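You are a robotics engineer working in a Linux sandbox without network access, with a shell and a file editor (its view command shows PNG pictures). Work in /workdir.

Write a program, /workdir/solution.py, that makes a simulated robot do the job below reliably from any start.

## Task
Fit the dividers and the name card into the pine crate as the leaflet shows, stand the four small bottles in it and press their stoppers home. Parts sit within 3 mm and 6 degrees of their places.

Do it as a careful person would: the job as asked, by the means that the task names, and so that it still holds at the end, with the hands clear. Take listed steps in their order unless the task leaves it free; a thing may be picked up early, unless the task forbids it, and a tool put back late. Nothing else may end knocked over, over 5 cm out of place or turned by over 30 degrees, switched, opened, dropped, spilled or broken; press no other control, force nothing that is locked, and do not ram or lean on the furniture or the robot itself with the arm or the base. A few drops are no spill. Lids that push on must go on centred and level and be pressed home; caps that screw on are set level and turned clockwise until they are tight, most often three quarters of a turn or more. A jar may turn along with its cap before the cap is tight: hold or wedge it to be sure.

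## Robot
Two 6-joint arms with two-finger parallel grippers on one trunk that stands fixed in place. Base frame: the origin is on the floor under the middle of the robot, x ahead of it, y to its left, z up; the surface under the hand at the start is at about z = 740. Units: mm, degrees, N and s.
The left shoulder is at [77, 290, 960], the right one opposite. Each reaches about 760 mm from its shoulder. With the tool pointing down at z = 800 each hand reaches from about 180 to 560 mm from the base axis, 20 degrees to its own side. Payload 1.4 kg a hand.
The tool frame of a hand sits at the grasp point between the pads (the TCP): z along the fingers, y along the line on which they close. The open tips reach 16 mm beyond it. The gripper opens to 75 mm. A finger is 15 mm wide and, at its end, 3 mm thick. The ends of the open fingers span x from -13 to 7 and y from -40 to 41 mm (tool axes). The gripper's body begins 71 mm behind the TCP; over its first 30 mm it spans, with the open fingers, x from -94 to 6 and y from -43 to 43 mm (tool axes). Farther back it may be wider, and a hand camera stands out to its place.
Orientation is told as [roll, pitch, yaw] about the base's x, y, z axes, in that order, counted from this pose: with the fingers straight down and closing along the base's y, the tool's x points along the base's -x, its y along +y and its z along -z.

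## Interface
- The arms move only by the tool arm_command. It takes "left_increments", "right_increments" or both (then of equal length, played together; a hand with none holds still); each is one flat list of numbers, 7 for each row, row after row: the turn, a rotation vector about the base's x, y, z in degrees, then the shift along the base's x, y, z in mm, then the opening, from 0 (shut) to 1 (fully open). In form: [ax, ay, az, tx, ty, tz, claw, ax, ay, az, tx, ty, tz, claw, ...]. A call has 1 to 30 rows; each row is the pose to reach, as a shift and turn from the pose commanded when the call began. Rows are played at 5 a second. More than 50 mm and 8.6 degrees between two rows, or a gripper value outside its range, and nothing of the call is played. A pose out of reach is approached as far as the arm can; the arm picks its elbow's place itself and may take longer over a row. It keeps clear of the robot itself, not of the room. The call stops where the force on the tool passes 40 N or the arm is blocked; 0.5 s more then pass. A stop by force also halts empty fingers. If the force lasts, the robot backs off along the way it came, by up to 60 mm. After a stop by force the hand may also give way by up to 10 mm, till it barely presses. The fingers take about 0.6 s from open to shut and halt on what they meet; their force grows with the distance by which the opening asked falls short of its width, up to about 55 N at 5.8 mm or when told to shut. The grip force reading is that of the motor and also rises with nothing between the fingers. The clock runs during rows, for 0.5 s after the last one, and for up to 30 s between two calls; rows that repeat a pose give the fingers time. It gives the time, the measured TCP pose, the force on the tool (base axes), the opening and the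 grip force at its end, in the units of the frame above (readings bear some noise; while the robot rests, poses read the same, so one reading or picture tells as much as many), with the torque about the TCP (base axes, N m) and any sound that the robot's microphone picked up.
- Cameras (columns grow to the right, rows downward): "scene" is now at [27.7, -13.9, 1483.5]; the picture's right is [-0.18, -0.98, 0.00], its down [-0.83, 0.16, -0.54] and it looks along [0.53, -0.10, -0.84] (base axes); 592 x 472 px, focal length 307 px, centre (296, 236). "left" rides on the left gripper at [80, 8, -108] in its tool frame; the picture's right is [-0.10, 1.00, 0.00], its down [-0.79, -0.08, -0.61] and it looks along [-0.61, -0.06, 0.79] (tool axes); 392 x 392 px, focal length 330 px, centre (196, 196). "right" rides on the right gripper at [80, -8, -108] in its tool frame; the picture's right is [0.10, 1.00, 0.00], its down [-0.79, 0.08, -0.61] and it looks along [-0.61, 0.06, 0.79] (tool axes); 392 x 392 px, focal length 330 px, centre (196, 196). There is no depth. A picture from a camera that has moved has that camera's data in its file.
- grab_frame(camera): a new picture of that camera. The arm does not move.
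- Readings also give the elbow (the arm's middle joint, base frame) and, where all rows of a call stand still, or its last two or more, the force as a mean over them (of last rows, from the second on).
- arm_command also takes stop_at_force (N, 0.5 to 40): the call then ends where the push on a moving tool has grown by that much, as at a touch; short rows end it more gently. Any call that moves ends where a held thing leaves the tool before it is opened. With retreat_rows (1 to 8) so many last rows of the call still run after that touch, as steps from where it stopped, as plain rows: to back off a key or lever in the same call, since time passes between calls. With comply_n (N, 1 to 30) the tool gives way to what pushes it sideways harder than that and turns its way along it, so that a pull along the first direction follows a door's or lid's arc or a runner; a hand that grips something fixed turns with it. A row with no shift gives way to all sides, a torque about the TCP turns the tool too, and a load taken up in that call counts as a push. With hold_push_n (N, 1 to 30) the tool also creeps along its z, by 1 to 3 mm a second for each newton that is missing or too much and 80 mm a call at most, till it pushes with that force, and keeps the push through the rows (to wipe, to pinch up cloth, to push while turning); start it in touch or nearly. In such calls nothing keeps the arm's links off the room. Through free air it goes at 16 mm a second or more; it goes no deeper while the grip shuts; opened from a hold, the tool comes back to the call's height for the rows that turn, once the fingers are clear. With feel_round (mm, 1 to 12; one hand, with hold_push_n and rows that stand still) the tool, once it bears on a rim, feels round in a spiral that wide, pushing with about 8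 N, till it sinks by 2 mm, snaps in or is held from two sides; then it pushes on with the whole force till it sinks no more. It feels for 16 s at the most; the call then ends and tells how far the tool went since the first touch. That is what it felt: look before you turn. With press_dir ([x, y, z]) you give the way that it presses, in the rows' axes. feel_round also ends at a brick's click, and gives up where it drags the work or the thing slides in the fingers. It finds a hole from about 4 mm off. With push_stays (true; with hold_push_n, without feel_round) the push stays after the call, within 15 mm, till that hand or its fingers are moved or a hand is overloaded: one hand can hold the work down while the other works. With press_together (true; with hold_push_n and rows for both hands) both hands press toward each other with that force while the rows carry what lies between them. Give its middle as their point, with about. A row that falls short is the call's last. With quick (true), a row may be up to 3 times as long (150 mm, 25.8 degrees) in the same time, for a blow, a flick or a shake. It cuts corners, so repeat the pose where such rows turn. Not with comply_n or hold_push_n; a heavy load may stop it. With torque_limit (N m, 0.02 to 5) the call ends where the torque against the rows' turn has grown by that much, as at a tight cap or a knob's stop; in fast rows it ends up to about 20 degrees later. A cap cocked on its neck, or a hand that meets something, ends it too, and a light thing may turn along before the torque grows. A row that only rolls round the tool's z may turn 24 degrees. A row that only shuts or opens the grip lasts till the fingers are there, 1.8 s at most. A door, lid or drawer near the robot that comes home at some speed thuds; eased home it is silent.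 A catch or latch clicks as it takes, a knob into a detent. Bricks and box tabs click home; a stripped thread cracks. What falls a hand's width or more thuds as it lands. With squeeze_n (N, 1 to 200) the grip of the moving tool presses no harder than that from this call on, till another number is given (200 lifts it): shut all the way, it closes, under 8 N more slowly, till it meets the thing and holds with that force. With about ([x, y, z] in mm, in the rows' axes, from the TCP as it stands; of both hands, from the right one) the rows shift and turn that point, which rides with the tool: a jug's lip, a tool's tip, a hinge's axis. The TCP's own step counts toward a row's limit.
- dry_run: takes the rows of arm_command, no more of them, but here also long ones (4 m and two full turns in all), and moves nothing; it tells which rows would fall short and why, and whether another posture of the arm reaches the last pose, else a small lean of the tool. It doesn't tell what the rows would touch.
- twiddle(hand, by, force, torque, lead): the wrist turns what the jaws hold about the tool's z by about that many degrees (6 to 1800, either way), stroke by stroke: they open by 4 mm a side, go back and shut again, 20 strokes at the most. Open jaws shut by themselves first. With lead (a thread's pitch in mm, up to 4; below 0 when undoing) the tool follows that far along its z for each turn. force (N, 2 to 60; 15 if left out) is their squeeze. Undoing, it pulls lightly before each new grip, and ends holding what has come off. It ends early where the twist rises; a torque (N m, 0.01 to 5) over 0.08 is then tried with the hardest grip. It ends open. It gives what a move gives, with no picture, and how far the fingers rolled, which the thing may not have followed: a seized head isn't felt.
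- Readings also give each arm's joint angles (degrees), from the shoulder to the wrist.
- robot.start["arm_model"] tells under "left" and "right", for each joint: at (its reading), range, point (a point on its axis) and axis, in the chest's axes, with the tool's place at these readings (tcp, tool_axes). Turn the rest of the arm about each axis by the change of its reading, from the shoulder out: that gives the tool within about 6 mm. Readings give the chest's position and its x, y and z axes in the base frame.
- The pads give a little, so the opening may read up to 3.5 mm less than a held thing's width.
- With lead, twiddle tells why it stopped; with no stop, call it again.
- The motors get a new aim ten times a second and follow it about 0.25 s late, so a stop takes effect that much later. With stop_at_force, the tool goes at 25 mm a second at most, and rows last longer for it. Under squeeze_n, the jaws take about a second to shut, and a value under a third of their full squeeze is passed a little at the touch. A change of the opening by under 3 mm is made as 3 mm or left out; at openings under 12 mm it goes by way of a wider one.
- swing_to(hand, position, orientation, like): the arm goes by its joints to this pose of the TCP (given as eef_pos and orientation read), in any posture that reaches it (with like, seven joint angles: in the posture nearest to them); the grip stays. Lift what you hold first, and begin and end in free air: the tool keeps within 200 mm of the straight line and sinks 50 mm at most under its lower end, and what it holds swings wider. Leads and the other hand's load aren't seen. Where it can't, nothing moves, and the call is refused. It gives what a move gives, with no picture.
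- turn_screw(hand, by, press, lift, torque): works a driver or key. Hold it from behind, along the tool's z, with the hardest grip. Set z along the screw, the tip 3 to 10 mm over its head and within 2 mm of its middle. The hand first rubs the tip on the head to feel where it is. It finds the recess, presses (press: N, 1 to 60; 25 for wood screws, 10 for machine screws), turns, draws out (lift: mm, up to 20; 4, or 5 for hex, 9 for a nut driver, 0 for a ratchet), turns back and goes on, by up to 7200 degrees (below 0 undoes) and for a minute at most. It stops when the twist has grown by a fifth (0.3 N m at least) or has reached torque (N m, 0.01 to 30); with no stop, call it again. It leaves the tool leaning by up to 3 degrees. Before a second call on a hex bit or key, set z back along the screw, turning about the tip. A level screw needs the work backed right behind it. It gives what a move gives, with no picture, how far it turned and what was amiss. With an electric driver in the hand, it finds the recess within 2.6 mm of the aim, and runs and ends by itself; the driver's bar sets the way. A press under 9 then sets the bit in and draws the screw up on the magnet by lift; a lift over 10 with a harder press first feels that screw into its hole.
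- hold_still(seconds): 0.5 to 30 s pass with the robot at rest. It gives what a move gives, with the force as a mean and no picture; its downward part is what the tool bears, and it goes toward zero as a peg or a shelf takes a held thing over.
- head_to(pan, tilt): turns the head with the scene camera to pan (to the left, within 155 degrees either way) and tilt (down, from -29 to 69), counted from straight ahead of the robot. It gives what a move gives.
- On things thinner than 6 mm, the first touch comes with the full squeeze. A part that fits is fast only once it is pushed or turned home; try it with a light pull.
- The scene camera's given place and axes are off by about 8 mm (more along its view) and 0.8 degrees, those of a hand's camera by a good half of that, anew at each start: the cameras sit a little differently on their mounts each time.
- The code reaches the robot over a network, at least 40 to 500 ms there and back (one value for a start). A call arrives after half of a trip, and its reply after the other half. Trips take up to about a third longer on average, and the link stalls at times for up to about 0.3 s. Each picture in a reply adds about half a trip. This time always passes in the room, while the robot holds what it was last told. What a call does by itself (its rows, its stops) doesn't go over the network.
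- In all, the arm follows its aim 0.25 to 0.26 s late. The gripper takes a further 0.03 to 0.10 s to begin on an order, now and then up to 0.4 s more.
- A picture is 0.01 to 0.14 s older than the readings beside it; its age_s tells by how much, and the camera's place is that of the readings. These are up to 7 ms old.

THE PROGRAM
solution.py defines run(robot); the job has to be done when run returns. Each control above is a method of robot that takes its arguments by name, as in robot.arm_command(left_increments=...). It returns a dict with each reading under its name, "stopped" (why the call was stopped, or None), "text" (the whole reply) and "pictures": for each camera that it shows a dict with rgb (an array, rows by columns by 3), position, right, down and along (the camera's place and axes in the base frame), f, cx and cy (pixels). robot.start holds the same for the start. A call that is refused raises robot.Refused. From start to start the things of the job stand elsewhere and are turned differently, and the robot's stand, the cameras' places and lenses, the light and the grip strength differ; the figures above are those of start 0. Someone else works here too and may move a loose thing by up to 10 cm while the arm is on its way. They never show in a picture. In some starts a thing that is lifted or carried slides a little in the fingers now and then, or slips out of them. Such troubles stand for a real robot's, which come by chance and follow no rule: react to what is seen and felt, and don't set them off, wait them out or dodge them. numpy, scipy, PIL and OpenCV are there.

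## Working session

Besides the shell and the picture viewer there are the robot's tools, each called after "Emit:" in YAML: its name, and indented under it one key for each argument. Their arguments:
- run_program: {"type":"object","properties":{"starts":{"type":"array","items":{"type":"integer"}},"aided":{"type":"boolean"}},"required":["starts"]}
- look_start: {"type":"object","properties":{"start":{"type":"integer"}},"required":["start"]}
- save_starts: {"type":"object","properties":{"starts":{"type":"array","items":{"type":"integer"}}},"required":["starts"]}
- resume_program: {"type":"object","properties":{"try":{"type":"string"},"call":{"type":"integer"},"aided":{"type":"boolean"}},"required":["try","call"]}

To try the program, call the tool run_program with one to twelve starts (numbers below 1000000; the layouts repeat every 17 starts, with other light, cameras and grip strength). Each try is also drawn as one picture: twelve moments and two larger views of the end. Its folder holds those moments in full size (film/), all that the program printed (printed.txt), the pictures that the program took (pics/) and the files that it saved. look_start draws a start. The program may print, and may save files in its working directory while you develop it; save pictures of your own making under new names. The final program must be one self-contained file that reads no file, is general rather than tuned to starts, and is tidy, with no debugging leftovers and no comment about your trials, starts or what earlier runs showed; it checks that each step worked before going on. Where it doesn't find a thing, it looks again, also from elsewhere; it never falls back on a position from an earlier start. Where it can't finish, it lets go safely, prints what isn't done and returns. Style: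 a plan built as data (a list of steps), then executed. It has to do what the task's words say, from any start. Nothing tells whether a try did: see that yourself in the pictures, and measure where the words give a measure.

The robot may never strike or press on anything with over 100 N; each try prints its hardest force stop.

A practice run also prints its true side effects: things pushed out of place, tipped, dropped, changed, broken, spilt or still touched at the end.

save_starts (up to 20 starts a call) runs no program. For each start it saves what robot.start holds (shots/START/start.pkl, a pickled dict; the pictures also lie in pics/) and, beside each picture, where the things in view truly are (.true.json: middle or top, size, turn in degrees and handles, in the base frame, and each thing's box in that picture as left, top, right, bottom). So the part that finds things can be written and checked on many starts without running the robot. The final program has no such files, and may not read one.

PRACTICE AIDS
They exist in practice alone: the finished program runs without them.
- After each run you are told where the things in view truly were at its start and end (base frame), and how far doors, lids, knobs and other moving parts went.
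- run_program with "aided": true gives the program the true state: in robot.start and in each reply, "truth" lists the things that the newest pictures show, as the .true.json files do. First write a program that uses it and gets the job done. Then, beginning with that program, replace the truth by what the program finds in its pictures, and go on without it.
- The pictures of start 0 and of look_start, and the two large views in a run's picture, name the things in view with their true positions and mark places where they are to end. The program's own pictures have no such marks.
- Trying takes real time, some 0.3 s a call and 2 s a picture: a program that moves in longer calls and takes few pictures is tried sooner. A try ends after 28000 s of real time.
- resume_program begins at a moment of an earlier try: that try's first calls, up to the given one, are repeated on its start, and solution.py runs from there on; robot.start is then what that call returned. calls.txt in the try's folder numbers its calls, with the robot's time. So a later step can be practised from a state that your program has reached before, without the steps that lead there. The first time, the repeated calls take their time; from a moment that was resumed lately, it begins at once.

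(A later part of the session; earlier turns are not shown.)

```bash
cd /workdir && ls src dev | head -100 && wc -l src/* && cat src/i_job.py
```

```text
dev:
__pycache__
ba.py
cal.pkl
crop.py
ed.py
ev.py
fing.pkl
fing.py
fit0.py
harness.py
kin.py
km.py
km2.py
km3.py
mock.py
mock0.py
off.py
ortho.py
ov.py
prog.py
pv.sh
rd.py
resume.txt
safe.py
sheet.py
src_010
src_011
src_012
src_013
src_019
src_020
state.py
t1.py
t10.py
t11.py
t12.py
t13.py
t14.py
t15.py
t16.py
t17.py
t18.py
t19.py
t2.py
t20.py
t21.py
t22.py
t23.py
t24.py
t25.py
t26.py
t27.py
t28.py
t29.py
t3.py
t30.py
t31.py
t32.py
t33.py
t34.py
t35.py
t36.py
t37.py
t38.py
t39.py
t4.py
t40.py
t41.py
t42.py
t43.py
t44.py
t45.py
t46.py
t47.py
t48.py
t49.py
t5.py
t50.py
t51.py
t52.py
t53.py
t54.py
t6.py
t7.py
t8.py
t9.py
views.pkl
x_data.py
x_press.py
x_press2.py
x_try.py

src:
a_geometry.py
b_shapes.py
c_arm.py
d_vision.py
e1_room.py
e2_finding.py
   159 src/a_geometry.py
   168 src/b_shapes.py
   167 src/c_arm.py
   204 src/d_vision.py
   164 src/e1_room.py
   183 src/e2_finding.py
   149 src/f_rig.py
   117 src/g_grasps.py
   237 src/h_survey.py
   495 src/i_job.py
    87 src/j_plan.py
  2130 total


# ------------------------------------------------------------------------ handling parts

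Seat = namedtuple("Seat", "name shape pose legs")  # pose: in the crate's frame
Leg = namedtuple("Leg", "action point")  # a stage of the way in; point: the part's offset from its seat
# How far (three turns, three shifts) a part may be from where it is thought to be
STANDING_PLAY, RACK_PLAY, LYING_PLAY = (0.7, 0.7, 0.1, 8, 8, 4), (0.7, 2, 1.5, 5, 5, 3), (3, 3, 8, 8, 8, 4)
GRIP_PLAY, SEATED_PLAY = (1.5, 3, 1.5, 3, 0.8, 3), (1, 1, 0.7, 2, 2, 2.5)
FLOOR_PLAY, HOST_PLAY = (0.2, 0.2, 0.1, 2.5, 2.5, 0.2), (0.2, 0.2, 0.1, 0.5, 0.5, 0.2)
TOLERANCE, LEAN_TOLERANCE = 2.6, 5.0  # what the job allows, less the error of measuring
FINE = 1.5  # how near its place a bottle is brought before the job goes on
FEELING = [(0, 0), (0, 1.2), (0, -1.2), (1.2, 0), (-1.2, 0)]  # sideways offsets tried in turn at an edge
PRESSING = (12, 19, 24, 28, 33)  # rising forces on a stopper
TIP, TIP_GAP = (5, 0, 16), 13.0  # the edge of the fingers that presses, and how far apart they are then


def corners_of(shape):
    """The points of a part that lead the way into its seat."""
    half = shape.solids[0].half
    return np.array([(0, 0, 0)] if shape.solids[0].round else [(0, -half[1], 0), (0, half[1], 0)])


def emptied(arm):
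    """Whether the fingers have lost what they held."""
    return arm.opening < 0.3 * arm.held.grasp.grip.width


class Job(Surveyor):
    """Takes the parts and brings them to their seats."""

    def __init__(self, robot):
        super().__init__(robot)
        self.scouted = self.unchanged = False  # the crate's surroundings were searched; nothing was touched since the review

    def occupant(self, seat):
        return next((thing for thing in self.room.things if thing.seat == seat.name), None)

    def host(self, seat):
        """What the seat belongs to: for a stopper the bottle, else the crate."""
        if seat.shape is not STOPPER:
            return self.crate
        return min(self.all_of(BOTTLE), key=lambda thing: norm(place_of(thing.pose) - place_of(self.crate.pose @ seat.pose)))

    def place(self, seat):
        return self.host(seat).pose @ (shift(z=BOTTLE_HEIGHT - CORK_LENGTH) if seat.shape is STOPPER else seat.pose)

    def offset(self, seat):
        """The way from the seat's part to where it should be."""
        return apply(self.place(seat), [(0, 0, seat.shape.height / 2)])[0] - self.occupant(seat).middle

    def fitted(self, seat):
        """Whether the seat's part was seen to sit right. A bottle is left alone while its stopper is loose."""
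        thing = self.occupant(seat)
        if not thing or thing.doubt:
            return False
        if seat.shape is STOPPER:
            return thing.snapped or norm(self.offset(seat)) < 2 * TOLERANCE
        if any(s.seat and not s.snapped and norm((s.middle - thing.middle)[:2]) < 20 for s in self.all_of(STOPPER)):
            return True
        return norm(self.offset(seat)) < TOLERANCE and lean_of(inverse(self.place(seat)) @ thing.pose) < LEAN_TOLERANCE

    def pressed(self, seat):
        return bool(self.occupant(seat)) and self.occupant(seat).snapped

    def reviewed(self, *_):
        return self.unchanged

    def cleared(self):
        return all(self.parked(arm) and not arm.held for arm in self.arms)

    def cramped(self):
        """The loose stoppers that would be hard to get at beside a crate full of bottles."""
        near = [stopper for stopper in self.loose(STOPPER) if norm(stopper.middle - place_of(self.crate.pose)) < 150]
        self.room.things.append(Thing("bottles", FOUR_BOTTLES, self.crate.pose))
        cramped = [stopper for stopper in near if rate_grips(self.room, stopper, stopper.pose, LIFT, True)[0].max() < AT_EASE + 6]
        self.room.things.pop()
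        return cramped

    def stoppers_at_hand(self):
        too_late = any(bottle.seat for bottle in self.all_of(BOTTLE))
        return too_late or (self.scouted or len(self.all_of(STOPPER)) == 4) and not self.cramped()

    def free_stoppers(self):
        """Move those stoppers aside that stand too near the crate."""
        if len(self.all_of(STOPPER)) < 4:
            self.search(STOPPER, within=160)
        self.scouted = True
        for stopper in self.cramped():
            grasp = plan_relay(self.room, stopper, None)
            if np.isfinite(grasp.score):
                say('plan', 'stopper', stopper.middle.round(), 0, grasp.arm.side, 'tilt', round(lean_of(grasp.grip.pose @ spin('x', 180))), 0, 'lean', 0, 'score', round(grasp.score), (place_of(grasp.place).round(), 0))
                self.take(stopper, grasp, LIFT)
                self.set_down(grasp.arm, grasp.place)

    def fit_part(self, seat):
        """Bring a part to the seat and measure how it sits. One that seems to sit badly gets a second look first."""
        thing = self.occupant(seat)
        if thing:
            self.inspect(seat, self.arms)
            if thing.doubt:
                self.forget(thing)
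                raise Trouble(f"the {thing.name} is not in its seat")
        if not thing or seat.shape is not BOTTLE and not self.fitted(seat):
            arm = self.fetch(seat)
            self.insert(arm, seat)
            self.inspect(seat, [arm] if seat.shape is BOTTLE else [])
        allowance = np.zeros(3)
        for _ in range(4):
            if seat.shape is BOTTLE and not self.occupant(seat).doubt and norm(self.offset(seat)) > FINE:
                self.inspect(seat, [self.adjust(seat, self.offset(seat) + allowance)])
                allowance += 0.5 * self.offset(seat)

    def fetch(self, seat):
        """Get a part for the seat into a hand, by way of a free spot if need be. Gives that arm."""
        for arm in self.arms:
            if arm.held:
                self.check_grip(arm)
                return arm
        for _ in range(6):
            thing, grasp, direct = self.choose(seat)
            self.take(thing, grasp, seat.legs[0].point[2] + 8 if thing.seat else LIFT)
            self.survey(self.overview(), BOTTLE)
            if direct:
                return grasp.arm
            self.set_down(grasp.arm, grasp.place)
        raise Trouble("no part came within reach")

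    def choose(self, seat):
        """The thing to move next for this seat, its grasp, and whether that leads to the seat itself."""
        room, shape = self.room, seat.shape
        if shape is BOTTLE and len(self.all_of(shape)) < 4 or shape is STOPPER and not (self.loose(shape) or self.occupant(seat)):
            self.search(shape, 4 if shape is BOTTLE else len(self.all_of(shape)) + 1)
        front = place_of(self.crate.pose) - 130 * X
        things = [self.occupant(seat)] if self.occupant(seat) else self.loose(shape)
        options = []
        for thing in sorted(things, key=lambda thing: 10 * lean_of(thing.pose) + norm(place_of(thing.pose) - front)):
            rise = seat.legs[0].point[2] + 10
            source = rate_grips(room, thing, thing.pose, rise if thing.seat else LIFT, not thing.seat)
            target = rate_grips(room, thing, self.place(seat), rise, False)
            grasp = best_grasp(room, thing, source, target, True)
            options.append((grasp.score + 10 + 10 * thing.moves, thing, grasp, True, target))
            if grasp.score > AT_EASE:
                break
        if options and grasp.score <= AT_EASE:
            for _, thing, _, _, target in [option for option in options if shape in NAMES and not option[1].seat]:
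                relay = plan_relay(room, thing, target)
                options.append((relay.score, thing, relay, False, None))
            for bottle in self.loose(BOTTLE):
                if shape not in NAMES and norm(bottle.middle - place_of(self.place(seat))) < 190 and not bottle.moves:
                    relay = plan_relay(room, bottle, None)
                    options.append((min(relay.score, AT_EASE) - norm(bottle.middle - front) / 100, bottle, relay, False, None))
        score, thing, grasp, direct, _ = max(options, key=lambda option: option[0], default=(-np.inf, *[None] * 4))
        if not np.isfinite(score):
            for thing in self.loose(shape):
                self.forget(thing)
            raise Trouble("found no part that could be brought there")
        say('plan', thing.name, thing.middle.round(), round(lean_of(thing.pose)), grasp.arm.side, 'tilt', round(lean_of(grasp.grip.pose @ spin('x', 180))), place_of(inverse(grasp.grip.pose)).round(), 'lean', round(lean_of(grasp.pick)), 'score', round(grasp.score), 'direct' if direct else (place_of(grasp.place).round(), round(lean_of(grasp.place))))
        return thing, grasp, direct

    def take(self, thing, grasp, lift):
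        """Close in on the part under the eye of the hand's camera, grip it and lift it."""
        arm, grip = grasp.arm, grasp.grip
        relation = inverse(thing.pose) @ grasp.pick @ inverse(grip.pose)
        arm.nudge = np.eye(4)

        def station(back):
            return within_reach(arm, thing.pose @ relation @ shift(z=-back))

        self.set_fingers(arm, grip.opening)
        self.travel(arm, *arm.solve(np.array([station(STANDOFF), station(0), shift(z=lift) @ station(0)])))
        views = []
        for reach, back in ((14, 22), (4, 0)):
            views.append(self.view(arm))
            self.confirm(thing, views, reach)
            self.settle(arm, station(back), within=1.2 + back / 5, shake=1)
        self.set_fingers(arm, 0, rows=8, squeeze=FULL_SQUEEZE if thing.shape in NAMES else LIGHT_SQUEEZE)
        say('closed', arm.opening, 'lag', self.lag(arm), 'off', difference(inverse(arm.tool()) @ thing.pose, inverse(relation)))
        if not 0.3 * grip.width < arm.opening < grip.width + 6:
            raise Trouble(f"the fingers missed the {thing.name}")
        thing.grasp, thing.moves, thing.doubt = grasp._replace(pick=thing.pose @ relation @ grip.pose), thing.moves + 1, 1
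        thing.origin, self.unchanged = thing.origin if thing.seat else thing.pose, False
        arm.held, arm.grip = thing, grip.pose.copy()
        arm.grip[:3, 3] += (place_of(inverse(arm.tool()) @ thing.pose) - place_of(inverse(relation))) * (1, 0, 1)
        arm.weight = BOTTLE_WEIGHT * (thing.shape is BOTTLE)
        self.glide(arm, [within_reach(arm, shift(z=lift) @ arm.tool(arm.goal))], pitch=3, shake=1, calm=0.7)
        say('lifted', arm.opening, self.lag(arm))
        if self.lag(arm)[2] < -13:
            self.lower(arm)
            raise Trouble(f"the {thing.name} is stuck")
        self.set_fingers(arm, 0)
        self.check_grip(arm)

    def confirm(self, thing, views, reach):
        """Measure the part that a hand closes in on; give it up if it should show and does not."""
        view, screens = views[-1], self.room.solids([thing])
        play = RACK_PLAY if thing.shape not in NAMES else LYING_PLAY if 45 < lean_of(thing.pose) < 135 else STANDING_PLAY
        found = self.gauge(views, {thing: play}, reach, by_crate=False)
        TRUTH(self, thing)
        if thing.shape is STOPPER:
            if Solids(screens).hide(place_of(view.pose), thing.middle[None])[0]:
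                return
            found = found and weigh_stopper(view, view.arm.tint, thing.pose, 2, screens).score > 0.35
        if found:
            return
        thing.doubt = 4
        if not thing.seat:
            self.forget(thing)
        if thing.shape is STOPPER:
            self.survey(view, STOPPER)
        raise Trouble(f"the {thing.name} is not where it was seen")

    def check_grip(self, arm):
        """Make sure that the hand has its part, and see how it holds it."""
        if emptied(arm):
            raise Trouble(f"the {arm.held.name} slipped out")
        self.gauge([self.view(arm)], {arm.held: GRIP_PLAY}, 6, by_crate=False)
        TRUTH(self, arm.held)

    def forget(self, thing):
        """Give up a part that is not at its place. Bottles and stoppers are searched for; a plate may be in its rack."""
        self.lost.append(thing.middle)
        thing.seat, thing.pose = None, thing.origin
        if thing.shape in NAMES:
            self.room.things.remove(thing)

    def insert(self, arm, seat):
        """Carry the held part over its seat and lead it in along the seat's legs, while the other hand watches."""
        thing, host, observer = arm.held, self.host(seat), self.room.other(arm)
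        relation = inverse(host.pose) @ thing.grasp.place
        hover = np.add(seat.legs[0].point, 10 * UP)

        def goal(point):
            return host.pose @ shift(*point) @ relation

        thing.seat = None
        self.travel(arm, arm.solve(goal(hover) @ inverse(arm.grip)))
        thing.seat, self.heard, eyes = seat.name, "", []
        tool = goal((0, 0, 0)) @ inverse(arm.grip)
        arm.claim = list(arm.solve(np.array([tool, tool @ shift(z=-STANDOFF)])))
        for tries_left in (2, 1, 0):
            self.watch(observer, seat, arm.tool() @ arm.grip, eyes + [place_of(arm.tool() @ arm.mount)])
            eyes.append(place_of(observer.tool() @ observer.mount))
            try:
                self.measure(arm, seat, steady=False)
                for leg in seat.legs:
                    leg.action(self, arm, seat, functools.partial(goal, leg.point))
                break
            except Trouble as trouble:
                say('RETRY', trouble)
                if emptied(arm):
                    raise
                rise = place_of(goal(hover))[2] - place_of(arm.tool(arm.goal) @ arm.grip)[2]
                self.glide(arm, [within_reach(arm, shift(z=rise) @ arm.tool(arm.goal))], pitch=5, shake=1)
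                if not tries_left:
                    thing.seat = None
                    raise
        self.release(arm)
        thing.snapped, arm.claim = "snap" in self.heard, []

    def adjust(self, seat, correction):
        """Lift a bottle just off the floor and set it down again, shifted by this much. Gives the arm."""
        thing = self.occupant(seat)
        source = rate_grips(self.room, thing, thing.pose, LIFT, True)
        grasp = best_grasp(self.room, thing, source, source, True)
        if not np.isfinite(grasp.score):
            raise Trouble(f"the {seat.name} is out of reach")
        say('adjust', self.offset(seat), grasp.arm.side, 'tilt', round(lean_of(grasp.grip.pose @ spin('x', 180))))
        arm = grasp.arm
        self.take(thing, grasp, 8)
        tool = shift(*correction[:2]) @ thing.grasp.pick @ inverse(arm.grip)
        self.settle(arm, shift(z=5) @ tool, place_of(arm.grip), within=0.7)
        say('hover', self.lag(arm, place_of(arm.grip)), 'trim', arm.trim)
        self.land(arm, seat, lambda: shift(z=-1) @ tool @ arm.grip)
        self.release(arm)
        return arm

    def watch(self, arm, seat, pose, eyes):
        """Bring a hand's camera to where it sees the seat and the part at this pose."""
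        host = self.host(seat)
        marks = [(0, 0, 191), (0, 0, 170), (0, 0, 140), (0, 0, 110)] * 2 if seat.shape is STOPPER else RIM_POINTS
        points = np.r_[landmarks(seat.shape, pose), apply(host.pose, marks)]
        distances = {BOTTLE: (270, 380), STOPPER: (210, 320)}.get(seat.shape, (220, 330))
        self.look_at(arm, points, distances, [host, self.occupant(seat)], eyes, 25 if seat.shape is STOPPER else 38)

    def look(self, seat):
        """Pictures of a seat from both hands, and for a bottle from the head too."""
        return [self.view(arm) for arm in self.arms] + ([self.overview()] if seat.shape is BOTTLE else [])

    def measure(self, arm, seat, steady):
        """Measure the held part against its seat."""
        subjects = {arm.held: GRIP_PLAY, **({self.host(seat): HOST_PLAY} if seat.shape is STOPPER else {})}
        views = self.look(seat)
        if not self.gauge(views, subjects, 5 if steady else 9, steady=steady):
            self.find_in_hand(arm, next(view for view in views if view.arm is not arm))
            if not self.gauge(views, subjects, 9):
                raise Trouble(f"the {arm.held.name} could not be made out")
        TRUTH(self, arm.held)

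    def find_in_hand(self, arm, view):
        """Look from the side for a part that has swung or slid far in the fingers."""
        tool, screens, tried = arm.tool(), self.room.solids() + self.room.fixtures(), []
        for swing, across, along in itertools.product(range(-30, 31, 15), (0, -9, 9), (0, 9, 18)):
            grip = spin("y", swing) @ shift(across, 0, along) @ arm.grip
            term = Term(view, arm.held.shape, lambda x: (view.pose, tool @ motion(x) @ grip), screens)
            result = fit([term], (1, 6, 1, 6, 2, 6), 8)
            tried.append((result.count[0] * (result.support[0] > 0.6), motion(result.x) @ grip))
        count, grip = max(tried, key=lambda entry: entry[0])
        say('find in hand', count, difference(grip, arm.grip))
        if count > 30:
            arm.grip = grip

    def aim(self, arm, seat, goal):
        """Bring the held part to its goal in free air, correcting by the cameras."""
        pivot, corners = place_of(arm.grip), corners_of(seat.shape)
        for _ in range(4):
            self.settle(arm, goal() @ inverse(arm.grip), pivot)
            self.measure(arm, seat, steady=True)
            off = apply(inverse(goal()) @ arm.tool() @ arm.grip, corners) - corners
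            say('aim', off.round(1).tolist(), 'lag', self.lag(arm, pivot), 'trim', arm.trim)
            if norm(off[:, :2]).max() < 1.0:
                return

    def pass_edge(self, arm, seat, goal):
        """Lower the held part past an edge. Where it catches, it is raised and tried a little to the side."""
        pivot, raised = place_of(arm.grip), []
        for sideways in FEELING:
            tool = goal() @ shift(*sideways) @ inverse(arm.grip)
            self.glide(arm, [*(step @ tool for step in raised), tool], pitch=2.5, shake=1, calm=0.7, pivot=pivot)
            say('pass', 'lag', self.lag(arm, pivot), sideways)
            if self.lag(arm, pivot)[2] < 4.3:
                return
            raised = [shift(z=self.lag(arm, pivot)[2] + 4)]
        raise Trouble(f"the {seat.name} caught on an edge")

    def land(self, arm, seat, goal):
        """Lower the held part until it rests."""
        self.glide(arm, [goal() @ inverse(arm.grip)], pitch=2.5, shake=1, calm=0.7, pivot=place_of(arm.grip))
        say('land', 'lag', self.lag(arm, place_of(arm.grip)))

    def release(self, arm):
        """Let the ground take the weight, open the fingers and back off."""
        thing = arm.held
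        if arm.weight:
            arm.weight, arm.trim = 0.0, np.zeros(3)
            self.glide(arm, [arm.tool(arm.goal)], calm=0.5, pivot=place_of(arm.grip))
        say('release', 'lag', self.lag(arm, place_of(arm.grip)))
        thing.pose, thing.doubt, arm.held = arm.tool() @ arm.grip, 1 if thing.seat else 4, None
        if thing.shape is BOTTLE and thing.seat:
            thing.pose = shift(*place_of(thing.pose)[:2], BOARD_Z + FLOOR_Z)
        elif thing.shape in NAMES and not thing.seat:
            thing.pose = at_rest(self.room, thing.shape, thing.pose)
        arm.goal, arm.trim = arm.angles, np.zeros(3)
        self.play(arm, [arm.goal] * 2)
        self.set_fingers(arm, thing.grasp.grip.opening)
        self.glide(arm, [within_reach(arm, arm.tool(arm.goal) @ shift(z=-STANDOFF))], pitch=7, shake=1)

    def inspect(self, seat, movers):
        """Measure how the part sits, after these hands have gone to new viewpoints. Results that agree are averaged."""
        thing = self.occupant(seat)
        subjects = {thing: SEATED_PLAY, self.host(seat): HOST_PLAY} if seat.shape is STOPPER else {thing: SEATED_PLAY}
        subjects.update({bottle: FLOOR_PLAY for bottle in self.all_of(BOTTLE) if bottle.seat and seat.shape is BOTTLE})
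        earlier = {part: part.pose for part in subjects if not part.doubt}
        for mover in movers:
            self.watch(mover, seat, thing.pose, [place_of(arm.tool() @ arm.mount) for arm in self.arms])
        if self.gauge(self.look(seat), subjects, 7):
            thing.doubt = 0
        for part, pose in earlier.items():
            if norm(place_of(part.pose) - place_of(pose)) < 2:
                part.pose = between(pose, part.pose, 2)[0]
        TRUTH(self, *subjects)

    def review(self, seat):
        """Measure the bottles once more, now that their stoppers have been pressed."""
        self.inspect(seat, self.arms)
        self.unchanged = True

    def press(self, seat):
        """Push a stopper down until it snaps home. The finger tips stay apart, so that it cannot tip from under them."""
        thing = self.occupant(seat)
        arm, tool = thing.grasp.arm, thing.grasp.place @ inverse(thing.grasp.grip.pose)
        if norm(difference(arm.tool(), tool @ shift(z=-STANDOFF))) > 25:
            arm, tool = self.come_over(seat)
        spot = apply(thing.pose, [(0, 0, STOPPER_HEIGHT)])[0] + 1.5 * unit(tool[:3, 2] * (1, 1, 0))
        tool = shift(*(spot - apply(tool, [TIP])[0])) @ tool
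        self.set_fingers(arm, TIP_GAP, rows=6)
        self.glide(arm, [shift(z=10) @ tool], shake=1)
        self.settle(arm, shift(z=4) @ tool, TIP, within=1.3)
        self.glide(arm, [shift(z=-1) @ tool], pitch=2, shake=1, calm=0.7, pivot=TIP)
        touch, give = joint_angles(arm.base, arm.aim), yielding(arm, arm.goal, TIP)
        self.heard, force = "", 0.0
        for limit in PRESSING:
            try:
                self.play(arm, touch + np.outer([*np.linspace(force, limit, 6), limit], give))
            finally:
                force, thing.snapped = limit, "snap" in self.heard
            say('press', limit, 'lag', self.lag(arm, TIP), repr(self.heard))
            if thing.snapped:
                break
        self.play(arm, touch + np.outer([*np.linspace(force, 0, 6), 0], give))
        self.back_off(arm)
        if not thing.snapped:
            raise Trouble("the stopper did not snap home")

    def come_over(self, seat):
        """Bring the hand that can bear most steeply on a stopper near it, and measure the stopper. Gives arm and tool pose."""
        thing = self.occupant(seat)
        stances = [grip_at((0, 0, STOPPER_HEIGHT), 0, tilt, TIP[2], 0, TIP_GAP, tilt / 3, True) for tilt in range(20, 61, 5)]
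        scores, poses = rate_grips(self.room, thing, thing.pose, LIFT, False, stances)
        i, k = np.unravel_index(np.argmax(scores), scores.shape)
        if not np.isfinite(scores[i, k]):
            raise Trouble(f"the {seat.name} is out of reach")
        arm, tool = self.arms[i], poses[i, k] @ inverse(stances[k].pose)
        say('plan', 'stopper', 'press', arm.side, 'tilt', round(lean_of(tool @ spin('x', 180))))
        arm.nudge = np.eye(4)
        self.set_fingers(arm, WIDEST)
        self.travel(arm, *arm.solve(np.array([tool @ shift(z=-STANDOFF), tool])))
        thing.doubt, arm.claim = 1, [arm.solve(tool)]
        self.inspect(seat, [self.room.other(arm)])
        arm.claim = []
        if thing.doubt:
            raise Trouble(f"the {seat.name} could not be made out")
        return arm, tool

    def back_off(self, arm):
        """Take the hand away from what is under it: upward, or else backward."""
        tool = arm.tool(arm.goal)
        for way in (UP, unit(UP - tool[:3, 2]), -tool[:3, 2]):
            if joint_room(arm.solve(shift(*45 * way) @ tool)) > 0:
                return self.glide(arm, [shift(*45 * way) @ tool], pitch=6)

    def lower(self, arm):
        """Let the held part down until it meets something, and let go of it."""
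        pivot = place_of(arm.grip)
        while self.lag(arm, pivot)[2] < 3:
            step = max(3, -self.lag(arm, pivot)[2])
            self.glide(arm, [shift(z=-step) @ arm.tool(arm.goal)], pitch=3, shake=1, calm=0.7, pivot=pivot)
            say('down', 'lag', self.lag(arm, pivot))
        self.release(arm)

    def set_down(self, arm, pose):
        """Put the held part down at this pose."""
        arm.nudge, arm.held.seat = np.eye(4), None
        self.travel(arm, arm.solve(shift(z=LIFT) @ pose @ inverse(arm.grip)))
        self.check_grip(arm)
        self.settle(arm, shift(z=6) @ pose @ inverse(arm.grip), place_of(arm.grip), within=2.5, shake=1)
        self.lower(arm)

    def put_away(self, arm):
        """Set the held part down where it came from, or at a free spot."""
        thing, row = arm.held, self.arms.index(arm)
        rests = [thing.origin] * (thing.shape in NAMES) + [shift(*spot) for spot in free_spots(self.room, thing, 8)]
        scores, poses = max((rate_grips(self.room, thing, rest, LIFT, False, [thing.grasp.grip]) for rest in rests),
                            key=lambda rated: rated[0][row, 0])
        if not np.isfinite(scores[row, 0]):
            raise Trouble(f"no place to put the {thing.name} down")
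        self.set_down(arm, poses[row, 0])

    def recover(self):
        """Put down what is held, bring the hands into the clear, and look at the table anew. A plate stays in the hand."""
        for arm in self.arms:
            thing, arm.claim = arm.held, []
            if thing and emptied(arm):
                thing.pose = thing.grasp.place if thing.seat else arm.tool() @ arm.grip
                arm.held, arm.weight = None, 0.0
                if not thing.seat:
                    self.forget(thing)
            if arm.held and thing.seat:
                self.lower(arm)
            elif arm.held and thing.shape in NAMES:
                self.put_away(arm)
            elif not arm.held and self.crate and self.room.clearance(arm, arm.angles, alone=True)[0] < 20:
                if not arm.claw:
                    self.set_fingers(arm, min(WIDEST, arm.opening + 20))
                self.back_off(arm)
        self.clear()
        if self.crate:
            self.survey(self.overview(), BOTTLE, STOPPER)
            for bottle, seat in itertools.product(self.loose(BOTTLE), BOTTLE_SEATS):
                if not self.occupant(seat) and lean_of(bottle.pose) < 15 and norm((bottle.middle - place_of(self.place(seat)))[:2]) < 15:
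                    bottle.seat, bottle.pose = seat.name, self.place(seat)

    def let_go(self):
        """Empty the hands: at a free spot, or else right where they are."""
        for arm in self.arms:
            if arm.held:
                with contextlib.suppress(Trouble):
                    self.put_away(arm)
            if arm.held:
                self.lower(arm)

    def clear(self):
        for arm in self.arms:
            if not arm.held:
                self.park(arm)
```

```bash
cd /workdir && cat src/j_plan.py src/h_survey.py
```

```text
# ------------------------------------------------------------------------------ the plan

Step = namedtuple("Step", "title action check seats tries", defaults=((), 8))
CELLS = [("back left", (1, 1)), ("back right", (1, -1)), ("front left", (-1, 1)), ("front right", (-1, -1))]
DEPTH = RIM_Z - FLOOR_Z


def way_down(*edges, rest=-1.0):
    """Legs that lead straight down past edges at these heights."""
    return [Leg(Job.aim, (0, 0, edges[0] + 5)), *[Leg(Job.pass_edge, (0, 0, edge - 8)) for edge in edges], Leg(Job.land, (0, 0, rest))]


def way_into_cell(outward):
    """A bottle keeps off the divider until it is past its top, and then off the crate's wall."""
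    wide, narrow = 2.0 * outward, -0.5 * outward
    return [Leg(Job.aim, (wide, 0, DIVIDER_HEIGHT + 5)), Leg(Job.pass_edge, (wide, 0, DIVIDER_HEIGHT - 7)),
            Leg(Job.pass_edge, (narrow, 0, DEPTH + 4)), Leg(Job.pass_edge, (narrow, 0, DEPTH - 9)),
            Leg(Job.aim, (0, 0, 6)), Leg(Job.land, (0, 0, -1))]


PLATE_SEATS = [Seat("long divider", LONG_DIVIDER, shift(z=FLOOR_Z), way_down(DEPTH)),
               Seat("short divider", SHORT_DIVIDER, shift(z=FLOOR_Z) @ spin("z", 90),
                    way_down(DIVIDER_HEIGHT, DEPTH, DIVIDER_HEIGHT / 2)),
               Seat("name card", CARD, shift(POCKET_X, 0, POCKET_FLOOR_Z), way_down(POCKET_TOP_Z - POCKET_FLOOR_Z))]
BOTTLE_SEATS = [Seat(f"{name} bottle", BOTTLE, shift(*np.multiply(signs, CELL), FLOOR_Z), way_into_cell(signs[0]))
                for name, signs in CELLS]
STOPPER_SEATS = [Seat(f"stopper of the {bottle.name}", STOPPER, bottle.pose @ shift(z=BOTTLE_HEIGHT - CORK_LENGTH),
                      way_down(CORK_LENGTH, rest=4)) for bottle in BOTTLE_SEATS]


def plan():
    """The job, in the order of the leaflet."""
    steps = [Step("map the table and calibrate the hands", Job.start, Job.calibrated)]
    steps += [Step(f"fit the {seat.name}", Job.fit_part, Job.fitted, (seat,)) for seat in PLATE_SEATS]
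    steps += [Step("have all stoppers within reach", Job.free_stoppers, Job.stoppers_at_hand, tries=3)]
    steps += [Step(f"stand the {seat.name} in the crate", Job.fit_part, Job.fitted, (seat,)) for seat in BOTTLE_SEATS]
    for seat in STOPPER_SEATS:
        steps += [Step(f"put in the {seat.name}", Job.fit_part, Job.fitted, (seat,)),
                  Step(f"press home the {seat.name}", Job.press, Job.pressed, (seat,), 4)]
    return steps + [Step("look over the bottles", Job.review, Job.reviewed, (BOTTLE_SEATS[-1],), 3),
                    Step("clear the hands", Job.clear, Job.cleared)]


def execute(job, steps):
    """Work on the first step whose check fails. One that has used up its tries ends the job, unless its part is in."""
    tries, troubled = Counter(), False

    def passed(step):
        used_up = tries[step.title] >= step.tries
        return step.check(job, *step.seats) or (used_up and job.calibrated() and all(map(job.occupant, step.seats)))

    while True:
        step = next(itertools.filterfalse(passed, steps), None)
        if step is None or tries[step.title] >= step.tries:
            return
        SAVE("step", job)
        say("=====", step.title)
        tries[step.title] += 1
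        try:
            if troubled:
                job.recover()
            troubled = False
            step.action(job, *step.seats)
        except Trouble as trouble:
            print(f"Trouble in '{step.title}': {trouble}")
            say("TROUBLE", trouble)
            troubled = True


def finish(job, steps):
    """Leave the hands empty and clear, and tell what is not done."""
    for action in (job.recover, job.let_go, job.clear):
        try:
            if not job.cleared():
                action()
        except Trouble as trouble:
            print(f"Trouble in clearing the hands: {trouble}")
    undone = [step.title for step in steps if not (job.calibrated() and step.check(job, *step.seats))]
    print("Not done: " + "; ".join(undone) if undone else "The crate is complete.")


def run(robot):
    job, steps = Job(robot), plan()
    execute(job, steps)
    finish(job, steps)


# ------------------------------------------------------------- calibrating and measuring

HEAD_POSES = [(-2, 58), (-10, 55), (6, 61)]
HAND_PLAY, HEAD_PLAY = np.repeat([0.5, 3.0], 3), np.repeat([0.05, 1.0], 3)
RIM_POINTS = np.array([(x, y, RIM_Z + 1) for x in (-60, 0, 60) for y in (-70, 0, 70)])


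def landmarks(shape, pose):
    """Points just outside a part that an observer should see."""
    half = shape.solids[0].half
    sides = [(0, -1), (0, 1)] + [(-1, 0), (1, 0)] * shape.solids[0].round
    return apply(pose, [(*(half[:2] * side), z) for side in sides for z in np.array([0, 0.4, 0.7]) * shape.height])


class Surveyor(Rig):
    """Finds the things, calibrates the arms, and measures where a part is."""

    def __init__(self, robot):
        super().__init__(robot)
        self.crate, self.beginnings = None, 0
        self.lost = []  # places where a thing was missed

    def calibrated(self):
        return all(arm.tint is not None for arm in self.arms)

    def start(self):
        """Clear the view, map the table and calibrate both hands."""
        for arm in self.arms:
            if not self.beginnings:
                parked = PARKED * (arm.sign, 1, 1, 1, 1, 1)
                self.follow(arm, [arm.angles, np.r_[arm.angles[0], parked[1:]], parked])
        pan, tilt = HEAD_POSES[self.beginnings % len(HEAD_POSES)]
        self.beginnings += 1
        self.command("head_to", pan=pan, tilt=tilt)
        self.head_error = np.eye(4)
        self.room.board, self.head_error = anchor(self.overview())
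        self.crate = Thing("crate", CRATE, self.room.board)
        self.room.things = [self.crate] + [Thing(name, shape, self.room.board @ shift(*spot)) for name, shape, spot in RACKS]
        self.survey(self.overview(), BOTTLE, STOPPER)
        for arm in self.arms:
            self.calibrate(arm)
            self.park(arm)

    def calibrate(self, arm):
        """Look at the crate from several postures, and fit the camera's mount and the arm's errors."""
        arm.mount, arm.sightings, views = fit_mount(arm.rated_mount, [self.view(arm)]), [], []
        while len(views) < 7 and (len(views) < 4 or len(arm.sightings) < 4):
            postures, shown = self.room.viewpoints(arm, apply(self.crate.pose, RIM_POINTS), (230, 340), [self.crate])
            if (shown > 0.7).sum() < 10:
                postures, shown = self.room.viewpoints(arm, apply(self.crate.pose, RIM_POINTS), (320, 450), [self.crate])
            postures = postures[shown >= min(0.75, shown.max(initial=0) - 0.1)]
            if not len(postures):
                break
            novelty = norm(postures[:, None] - [view.angles for view in views]).clip(0, 70).min(1) if views else 0
            self.travel(arm, postures[np.argmax(novelty - 0.02 * sweep(postures, arm.angles))])
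            views.append(self.view(arm))
            arm.mount = fit_mount(arm.rated_mount, views)
            for _ in range(2):
                sightings = [self.sight(view, wide=len(arm.sightings) < 2) for view in views]
                best = max(support for support, _ in sightings)
                arm.sightings = [sighting for support, sighting in sightings if support > max(0.62, best - 0.14)]
                if arm.sightings:
                    arm.calibrate()
        say('cal', arm.side, np.array([s for s, _ in sightings]))
        if len(arm.sightings) < 2:
            raise Trouble(f"the {arm.side} hand's camera could not make out the crate")
        for view in views:
            view.pose = arm.tool(view.angles) @ arm.mount
        arm.tint = board_tint(views, self.room)

    def sight(self, view, wide):
        """The camera's pose by the crate in its picture, with the support for it."""
        view.mask_fingers()
        camera = view.arm.tool(view.angles) @ view.arm.mount
        spread = np.repeat([2.5, 12], 3) * (1 if wide else 0.5)
        term = Term(view, CRATE, lambda x: (moved(camera, x), self.crate.pose), self.room.solids([self.crate]))
        best = max(fit([term], spread, 10, slide(term, spread, 70 if wide else 40)), fit([term], spread, 20 if wide else 10),
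                   fit([term], spread, 4), key=lambda f: f.count[0])
        weight = np.linalg.cholesky(np.linalg.inv(best.covariance + np.diag(np.repeat([0.2, 0.7], 3) ** 2))).T
        return best.support[0] * (best.count[0] > 70), (view.angles, moved(camera, best.x), weight)

    def all_of(self, shape):
        return [thing for thing in self.room.things if thing.shape is shape]

    def loose(self, shape):
        return [thing for thing in self.all_of(shape) if not thing.seat and all(arm.held is not thing for arm in self.arms)]

    def survey(self, view, *shapes):
        """Bring the loose bottles or stoppers up to date with a picture. Gives the places of doubtful finds.

        Those that the robot hides stay as they are, and a standing bottle is not given up for one that seems to lie.
        """
        SAVE("survey", self, view, shapes)
        room, doubtful = self.room, []
        tint = view.arm.tint if view.arm else board_tint([view], room)
        for shape in shapes:
            unconfirmed = [thing for thing in self.loose(shape) if view.shows(landmarks(shape, thing.pose), Solids([])).all()]
            known = [thing for thing in room.things if thing not in unconfirmed and (shape is STOPPER or thing.shape is not STOPPER)]
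            finds = (find_bottles if shape is BOTTLE else find_stoppers)(view, tint, room, known)
            seen = [Thing(NAMES[shape], shape, find.pose, 6) for find in finds if shape is BOTTLE or self.trusted(view, find)]
            doubtful += [place_of(find.pose) for find in finds if shape is STOPPER and not self.trusted(view, find)]
            say('survey', view.arm and view.arm.side, [(np.round(place_of(f.pose)), round(lean_of(f.pose)), round(f.score, 2)) for f in finds])
            for new in sorted(seen, key=lambda new: min((norm(new.middle - old.middle) for old in unconfirmed), default=0)):
                alike = [old for old in unconfirmed if shape is STOPPER or lean_of(new.pose) < lean_of(old.pose) + 45]
                old = min(alike, key=lambda old: norm(new.middle - old.middle), default=None)
                apart, complete = norm(new.middle - old.middle) if old else np.inf, len(self.all_of(shape)) == 4
                if apart < (130 if complete else 25):
                    unconfirmed.remove(old)
                    if apart > (10 if shape is BOTTLE else 25) or view.arm:
                        old.pose, old.doubt = new.pose, new.doubt
                        say('updated', old.name, round(apart))
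                elif not complete:
                    room.things.append(new)
        return doubtful

    def trusted(self, view, find):
        """Whether a stopper that was found needs no closer look."""
        if view.arm:
            return find.score > 0.7
        return find.score > 0.85 and all(norm((place_of(find.pose) - place)[:2]) > 20 for place in self.lost)

    def search(self, shape, count=4, within=np.inf):
        """Look for bottles or stoppers, within this far of the crate, until so many are known.

        The head looks first; then the hands do, first where the head is unsure or blind or a thing was missed.
        """
        for arm in self.arms:
            self.park(arm)
        view = self.overview()
        doubtful = self.survey(view, shape)
        points = places(self.room, 25.0, place_of(self.crate.pose), within) + 20 * UP
        chances = np.where(view.shows(points, Solids(self.room.solids())), 1.0, 5.0)
        chances *= (Solids(self.room.solids()).distance(points) > 12) * np.where(points[:, 1] < self.room.board[1, 3] + 100, 1, 0.1)
        for place in self.lost[-2:]:
            chances[norm((points - place)[:, :2]) < 115] += 8
        near = norm(points[:, None] - points) < 75
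        for _ in range(14):
            for place in doubtful:
                chances[np.argmin(norm(points - place))] += 100 * (norm(points - place).min() < 40)
            if len(self.all_of(shape)) >= count or (near @ chances).max() < 5:
                return
            patch, doubtful = near[np.argmax(near @ chances)] & (chances > 0), []
            target = points[patch][np.argsort(-chances[patch])[:3 if chances[patch].max() > 50 else 20]]
            for arm in sorted(self.arms, key=lambda arm: norm(target.mean(0) - place_of(arm.base))):
                if self.look_at(arm, target, (220, 330), elevation=60):
                    view = self.view(arm)
                    doubtful = self.survey(view, shape)
                    chances[view.shows(points, Solids(self.room.solids(grown=True))) & (norm(points - place_of(view.pose)) < 380)] *= 0.1
                    break
            chances[patch] *= 0.5

    def look_at(self, arm, points, distances, without=(), eyes=(), elevation=38):
        """Bring a hand's camera to where it sees these points, from another side than these eyes. Tells whether it could."""
        middle, choices = points.mean(0), []
        for limits in (distances, (distances[1], 450)):
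            postures, shown = self.room.viewpoints(arm, points, limits, without)
            rays = place_of(arm.tool(postures) @ arm.mount) - middle
            crossing = np.min([norm(np.cross(unit(rays), unit(eye - middle))) for eye in eyes], 0) if len(eyes) else 0
            slant = abs(np.degrees(np.arcsin(unit(rays)[:, 2])) - elevation)
            ratings = 4 * shown + crossing - slant / 50 - norm(rays) / 300 - sweep(postures, arm.angles) / 2000
            choices += list(zip(ratings, shown, postures))
            if shown.max(initial=0) > 0.8:
                break
        for _, shown, posture in sorted(choices, key=lambda choice: -choice[0])[:4]:
            path = self.room.route(arm, posture) if shown > 0.3 else None
            if path is not None:
                say('look', arm.side, len(choices), round(shown, 2), (place_of(arm.tool(posture) @ arm.mount) - middle).round())
                self.set_fingers(arm, WIDEST)
                self.follow(arm, path)
                arm.nudge = np.eye(4)
                return True
        return False

    def gauge(self, views, subjects, reach, by_crate=True, steady=False):
        """Fit things (each with its spread) to pictures and adopt the result. Tells whether the first was made out.

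        By the crate, the cameras' poses are fitted too; else the things are placed as the one hand sees them.
        Steady: the last result is changed only a little, unless the pictures clearly ask for more.
        """
        SAVE("gauge", self, views, subjects, reach, by_crate, steady)
        spreads = {**{view: HAND_PLAY if view.arm else HEAD_PLAY for view in views if by_crate}, **subjects}
        keys, spread = list(spreads), np.concatenate(list(spreads.values()))
        mounts = {view: view.arm.tool(view.angles) if view.arm else view.pose for view in views}
        latest = {view.arm: view for view in views if view.arm}
        holders = {arm.held: arm for arm in self.arms}
        tools = {arm: arm.tool() for arm in self.arms}

        def share(key, x):
            return x.reshape(-1, 6)[keys.index(key)] if key in spreads else np.zeros(6)

        def camera(view, x):
            return moved(mounts[view], share(view, x)) @ (view.arm.mount if view.arm else np.eye(4))

        def pose(thing, x):
            arm = holders.get(thing)
            if arm:
                return moved(tools[arm], share(latest.get(arm), x)) @ motion(share(thing, x)) @ arm.grip
            return moved(thing.pose, share(thing, x))

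        def term(view, thing):
            screens = [s for other in self.room.things if other is not thing for s in other.solids(pose(other, 0 * spread))]
            return Term(view, thing.shape, lambda x: (camera(view, x), pose(thing, x)), screens + self.room.fixtures())

        shown = list(subjects) + [self.crate] * by_crate
        terms = [term(view, thing) for thing in shown for view in views]
        result = max(fit(terms, spread, reach / 2), fit(terms, spread, 1.6, snap(terms, spread, reach)), key=lambda f: sum(f.count))
        if steady:
            calm = fit(terms, spread / 4, 1.6)
            result = calm if sum(calm.count[:len(views)]) > 0.9 * sum(result.count[:len(views)]) else result
        counts = np.reshape(result.count, (len(shown), -1))
        supports = counts.sum(1) / (counts / np.reshape(result.support, counts.shape).clip(0.01)).sum(1).clip(30)
        say('gauge', [t.name for t in shown], 'calm' * (steady and result is calm), 'n', counts.tolist(), 'sup', supports, 'x', result.x.reshape(-1, 6).round(1).tolist())
        DEBUG(views, [(t.shape, t.poses(result.x), t.screens, t.view) for t in terms])
        if supports[0] < 0.45:
            return False
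        for thing, support in zip(subjects, supports):
            if support >= 0.45:
                thing.pose = pose(thing, result.x)
                if thing in holders:
                    holders[thing].grip = motion(share(thing, result.x)) @ holders[thing].grip
        for arm, view in latest.items():
            arm.nudge = about(place_of(mounts[view]), share(view, result.x)) @ arm.nudge
        return True


def fit_mount(mount, views):
    """The camera's pose on its hand, by the fingers in its pictures."""
    terms = []
    for view in views:
        bare = View(view.picture, np.eye(4))
        bare.free[int(0.78 * len(bare.free)):] = 0
        terms.append(Term(bare, Fingers(view.opening), lambda x: (moved(mount, x), np.eye(4)), []))
    spread = np.array([0.25, 0.25, 0.25, 4.2, 2.6, 4.8])
    fits = [fit(terms, spread, 3), fit(terms, spread, 10), fit(terms, spread, 5, slide(terms[-1], spread, 30))]
    return moved(mount, max(fits, key=lambda f: sum(f.support)).x)
```

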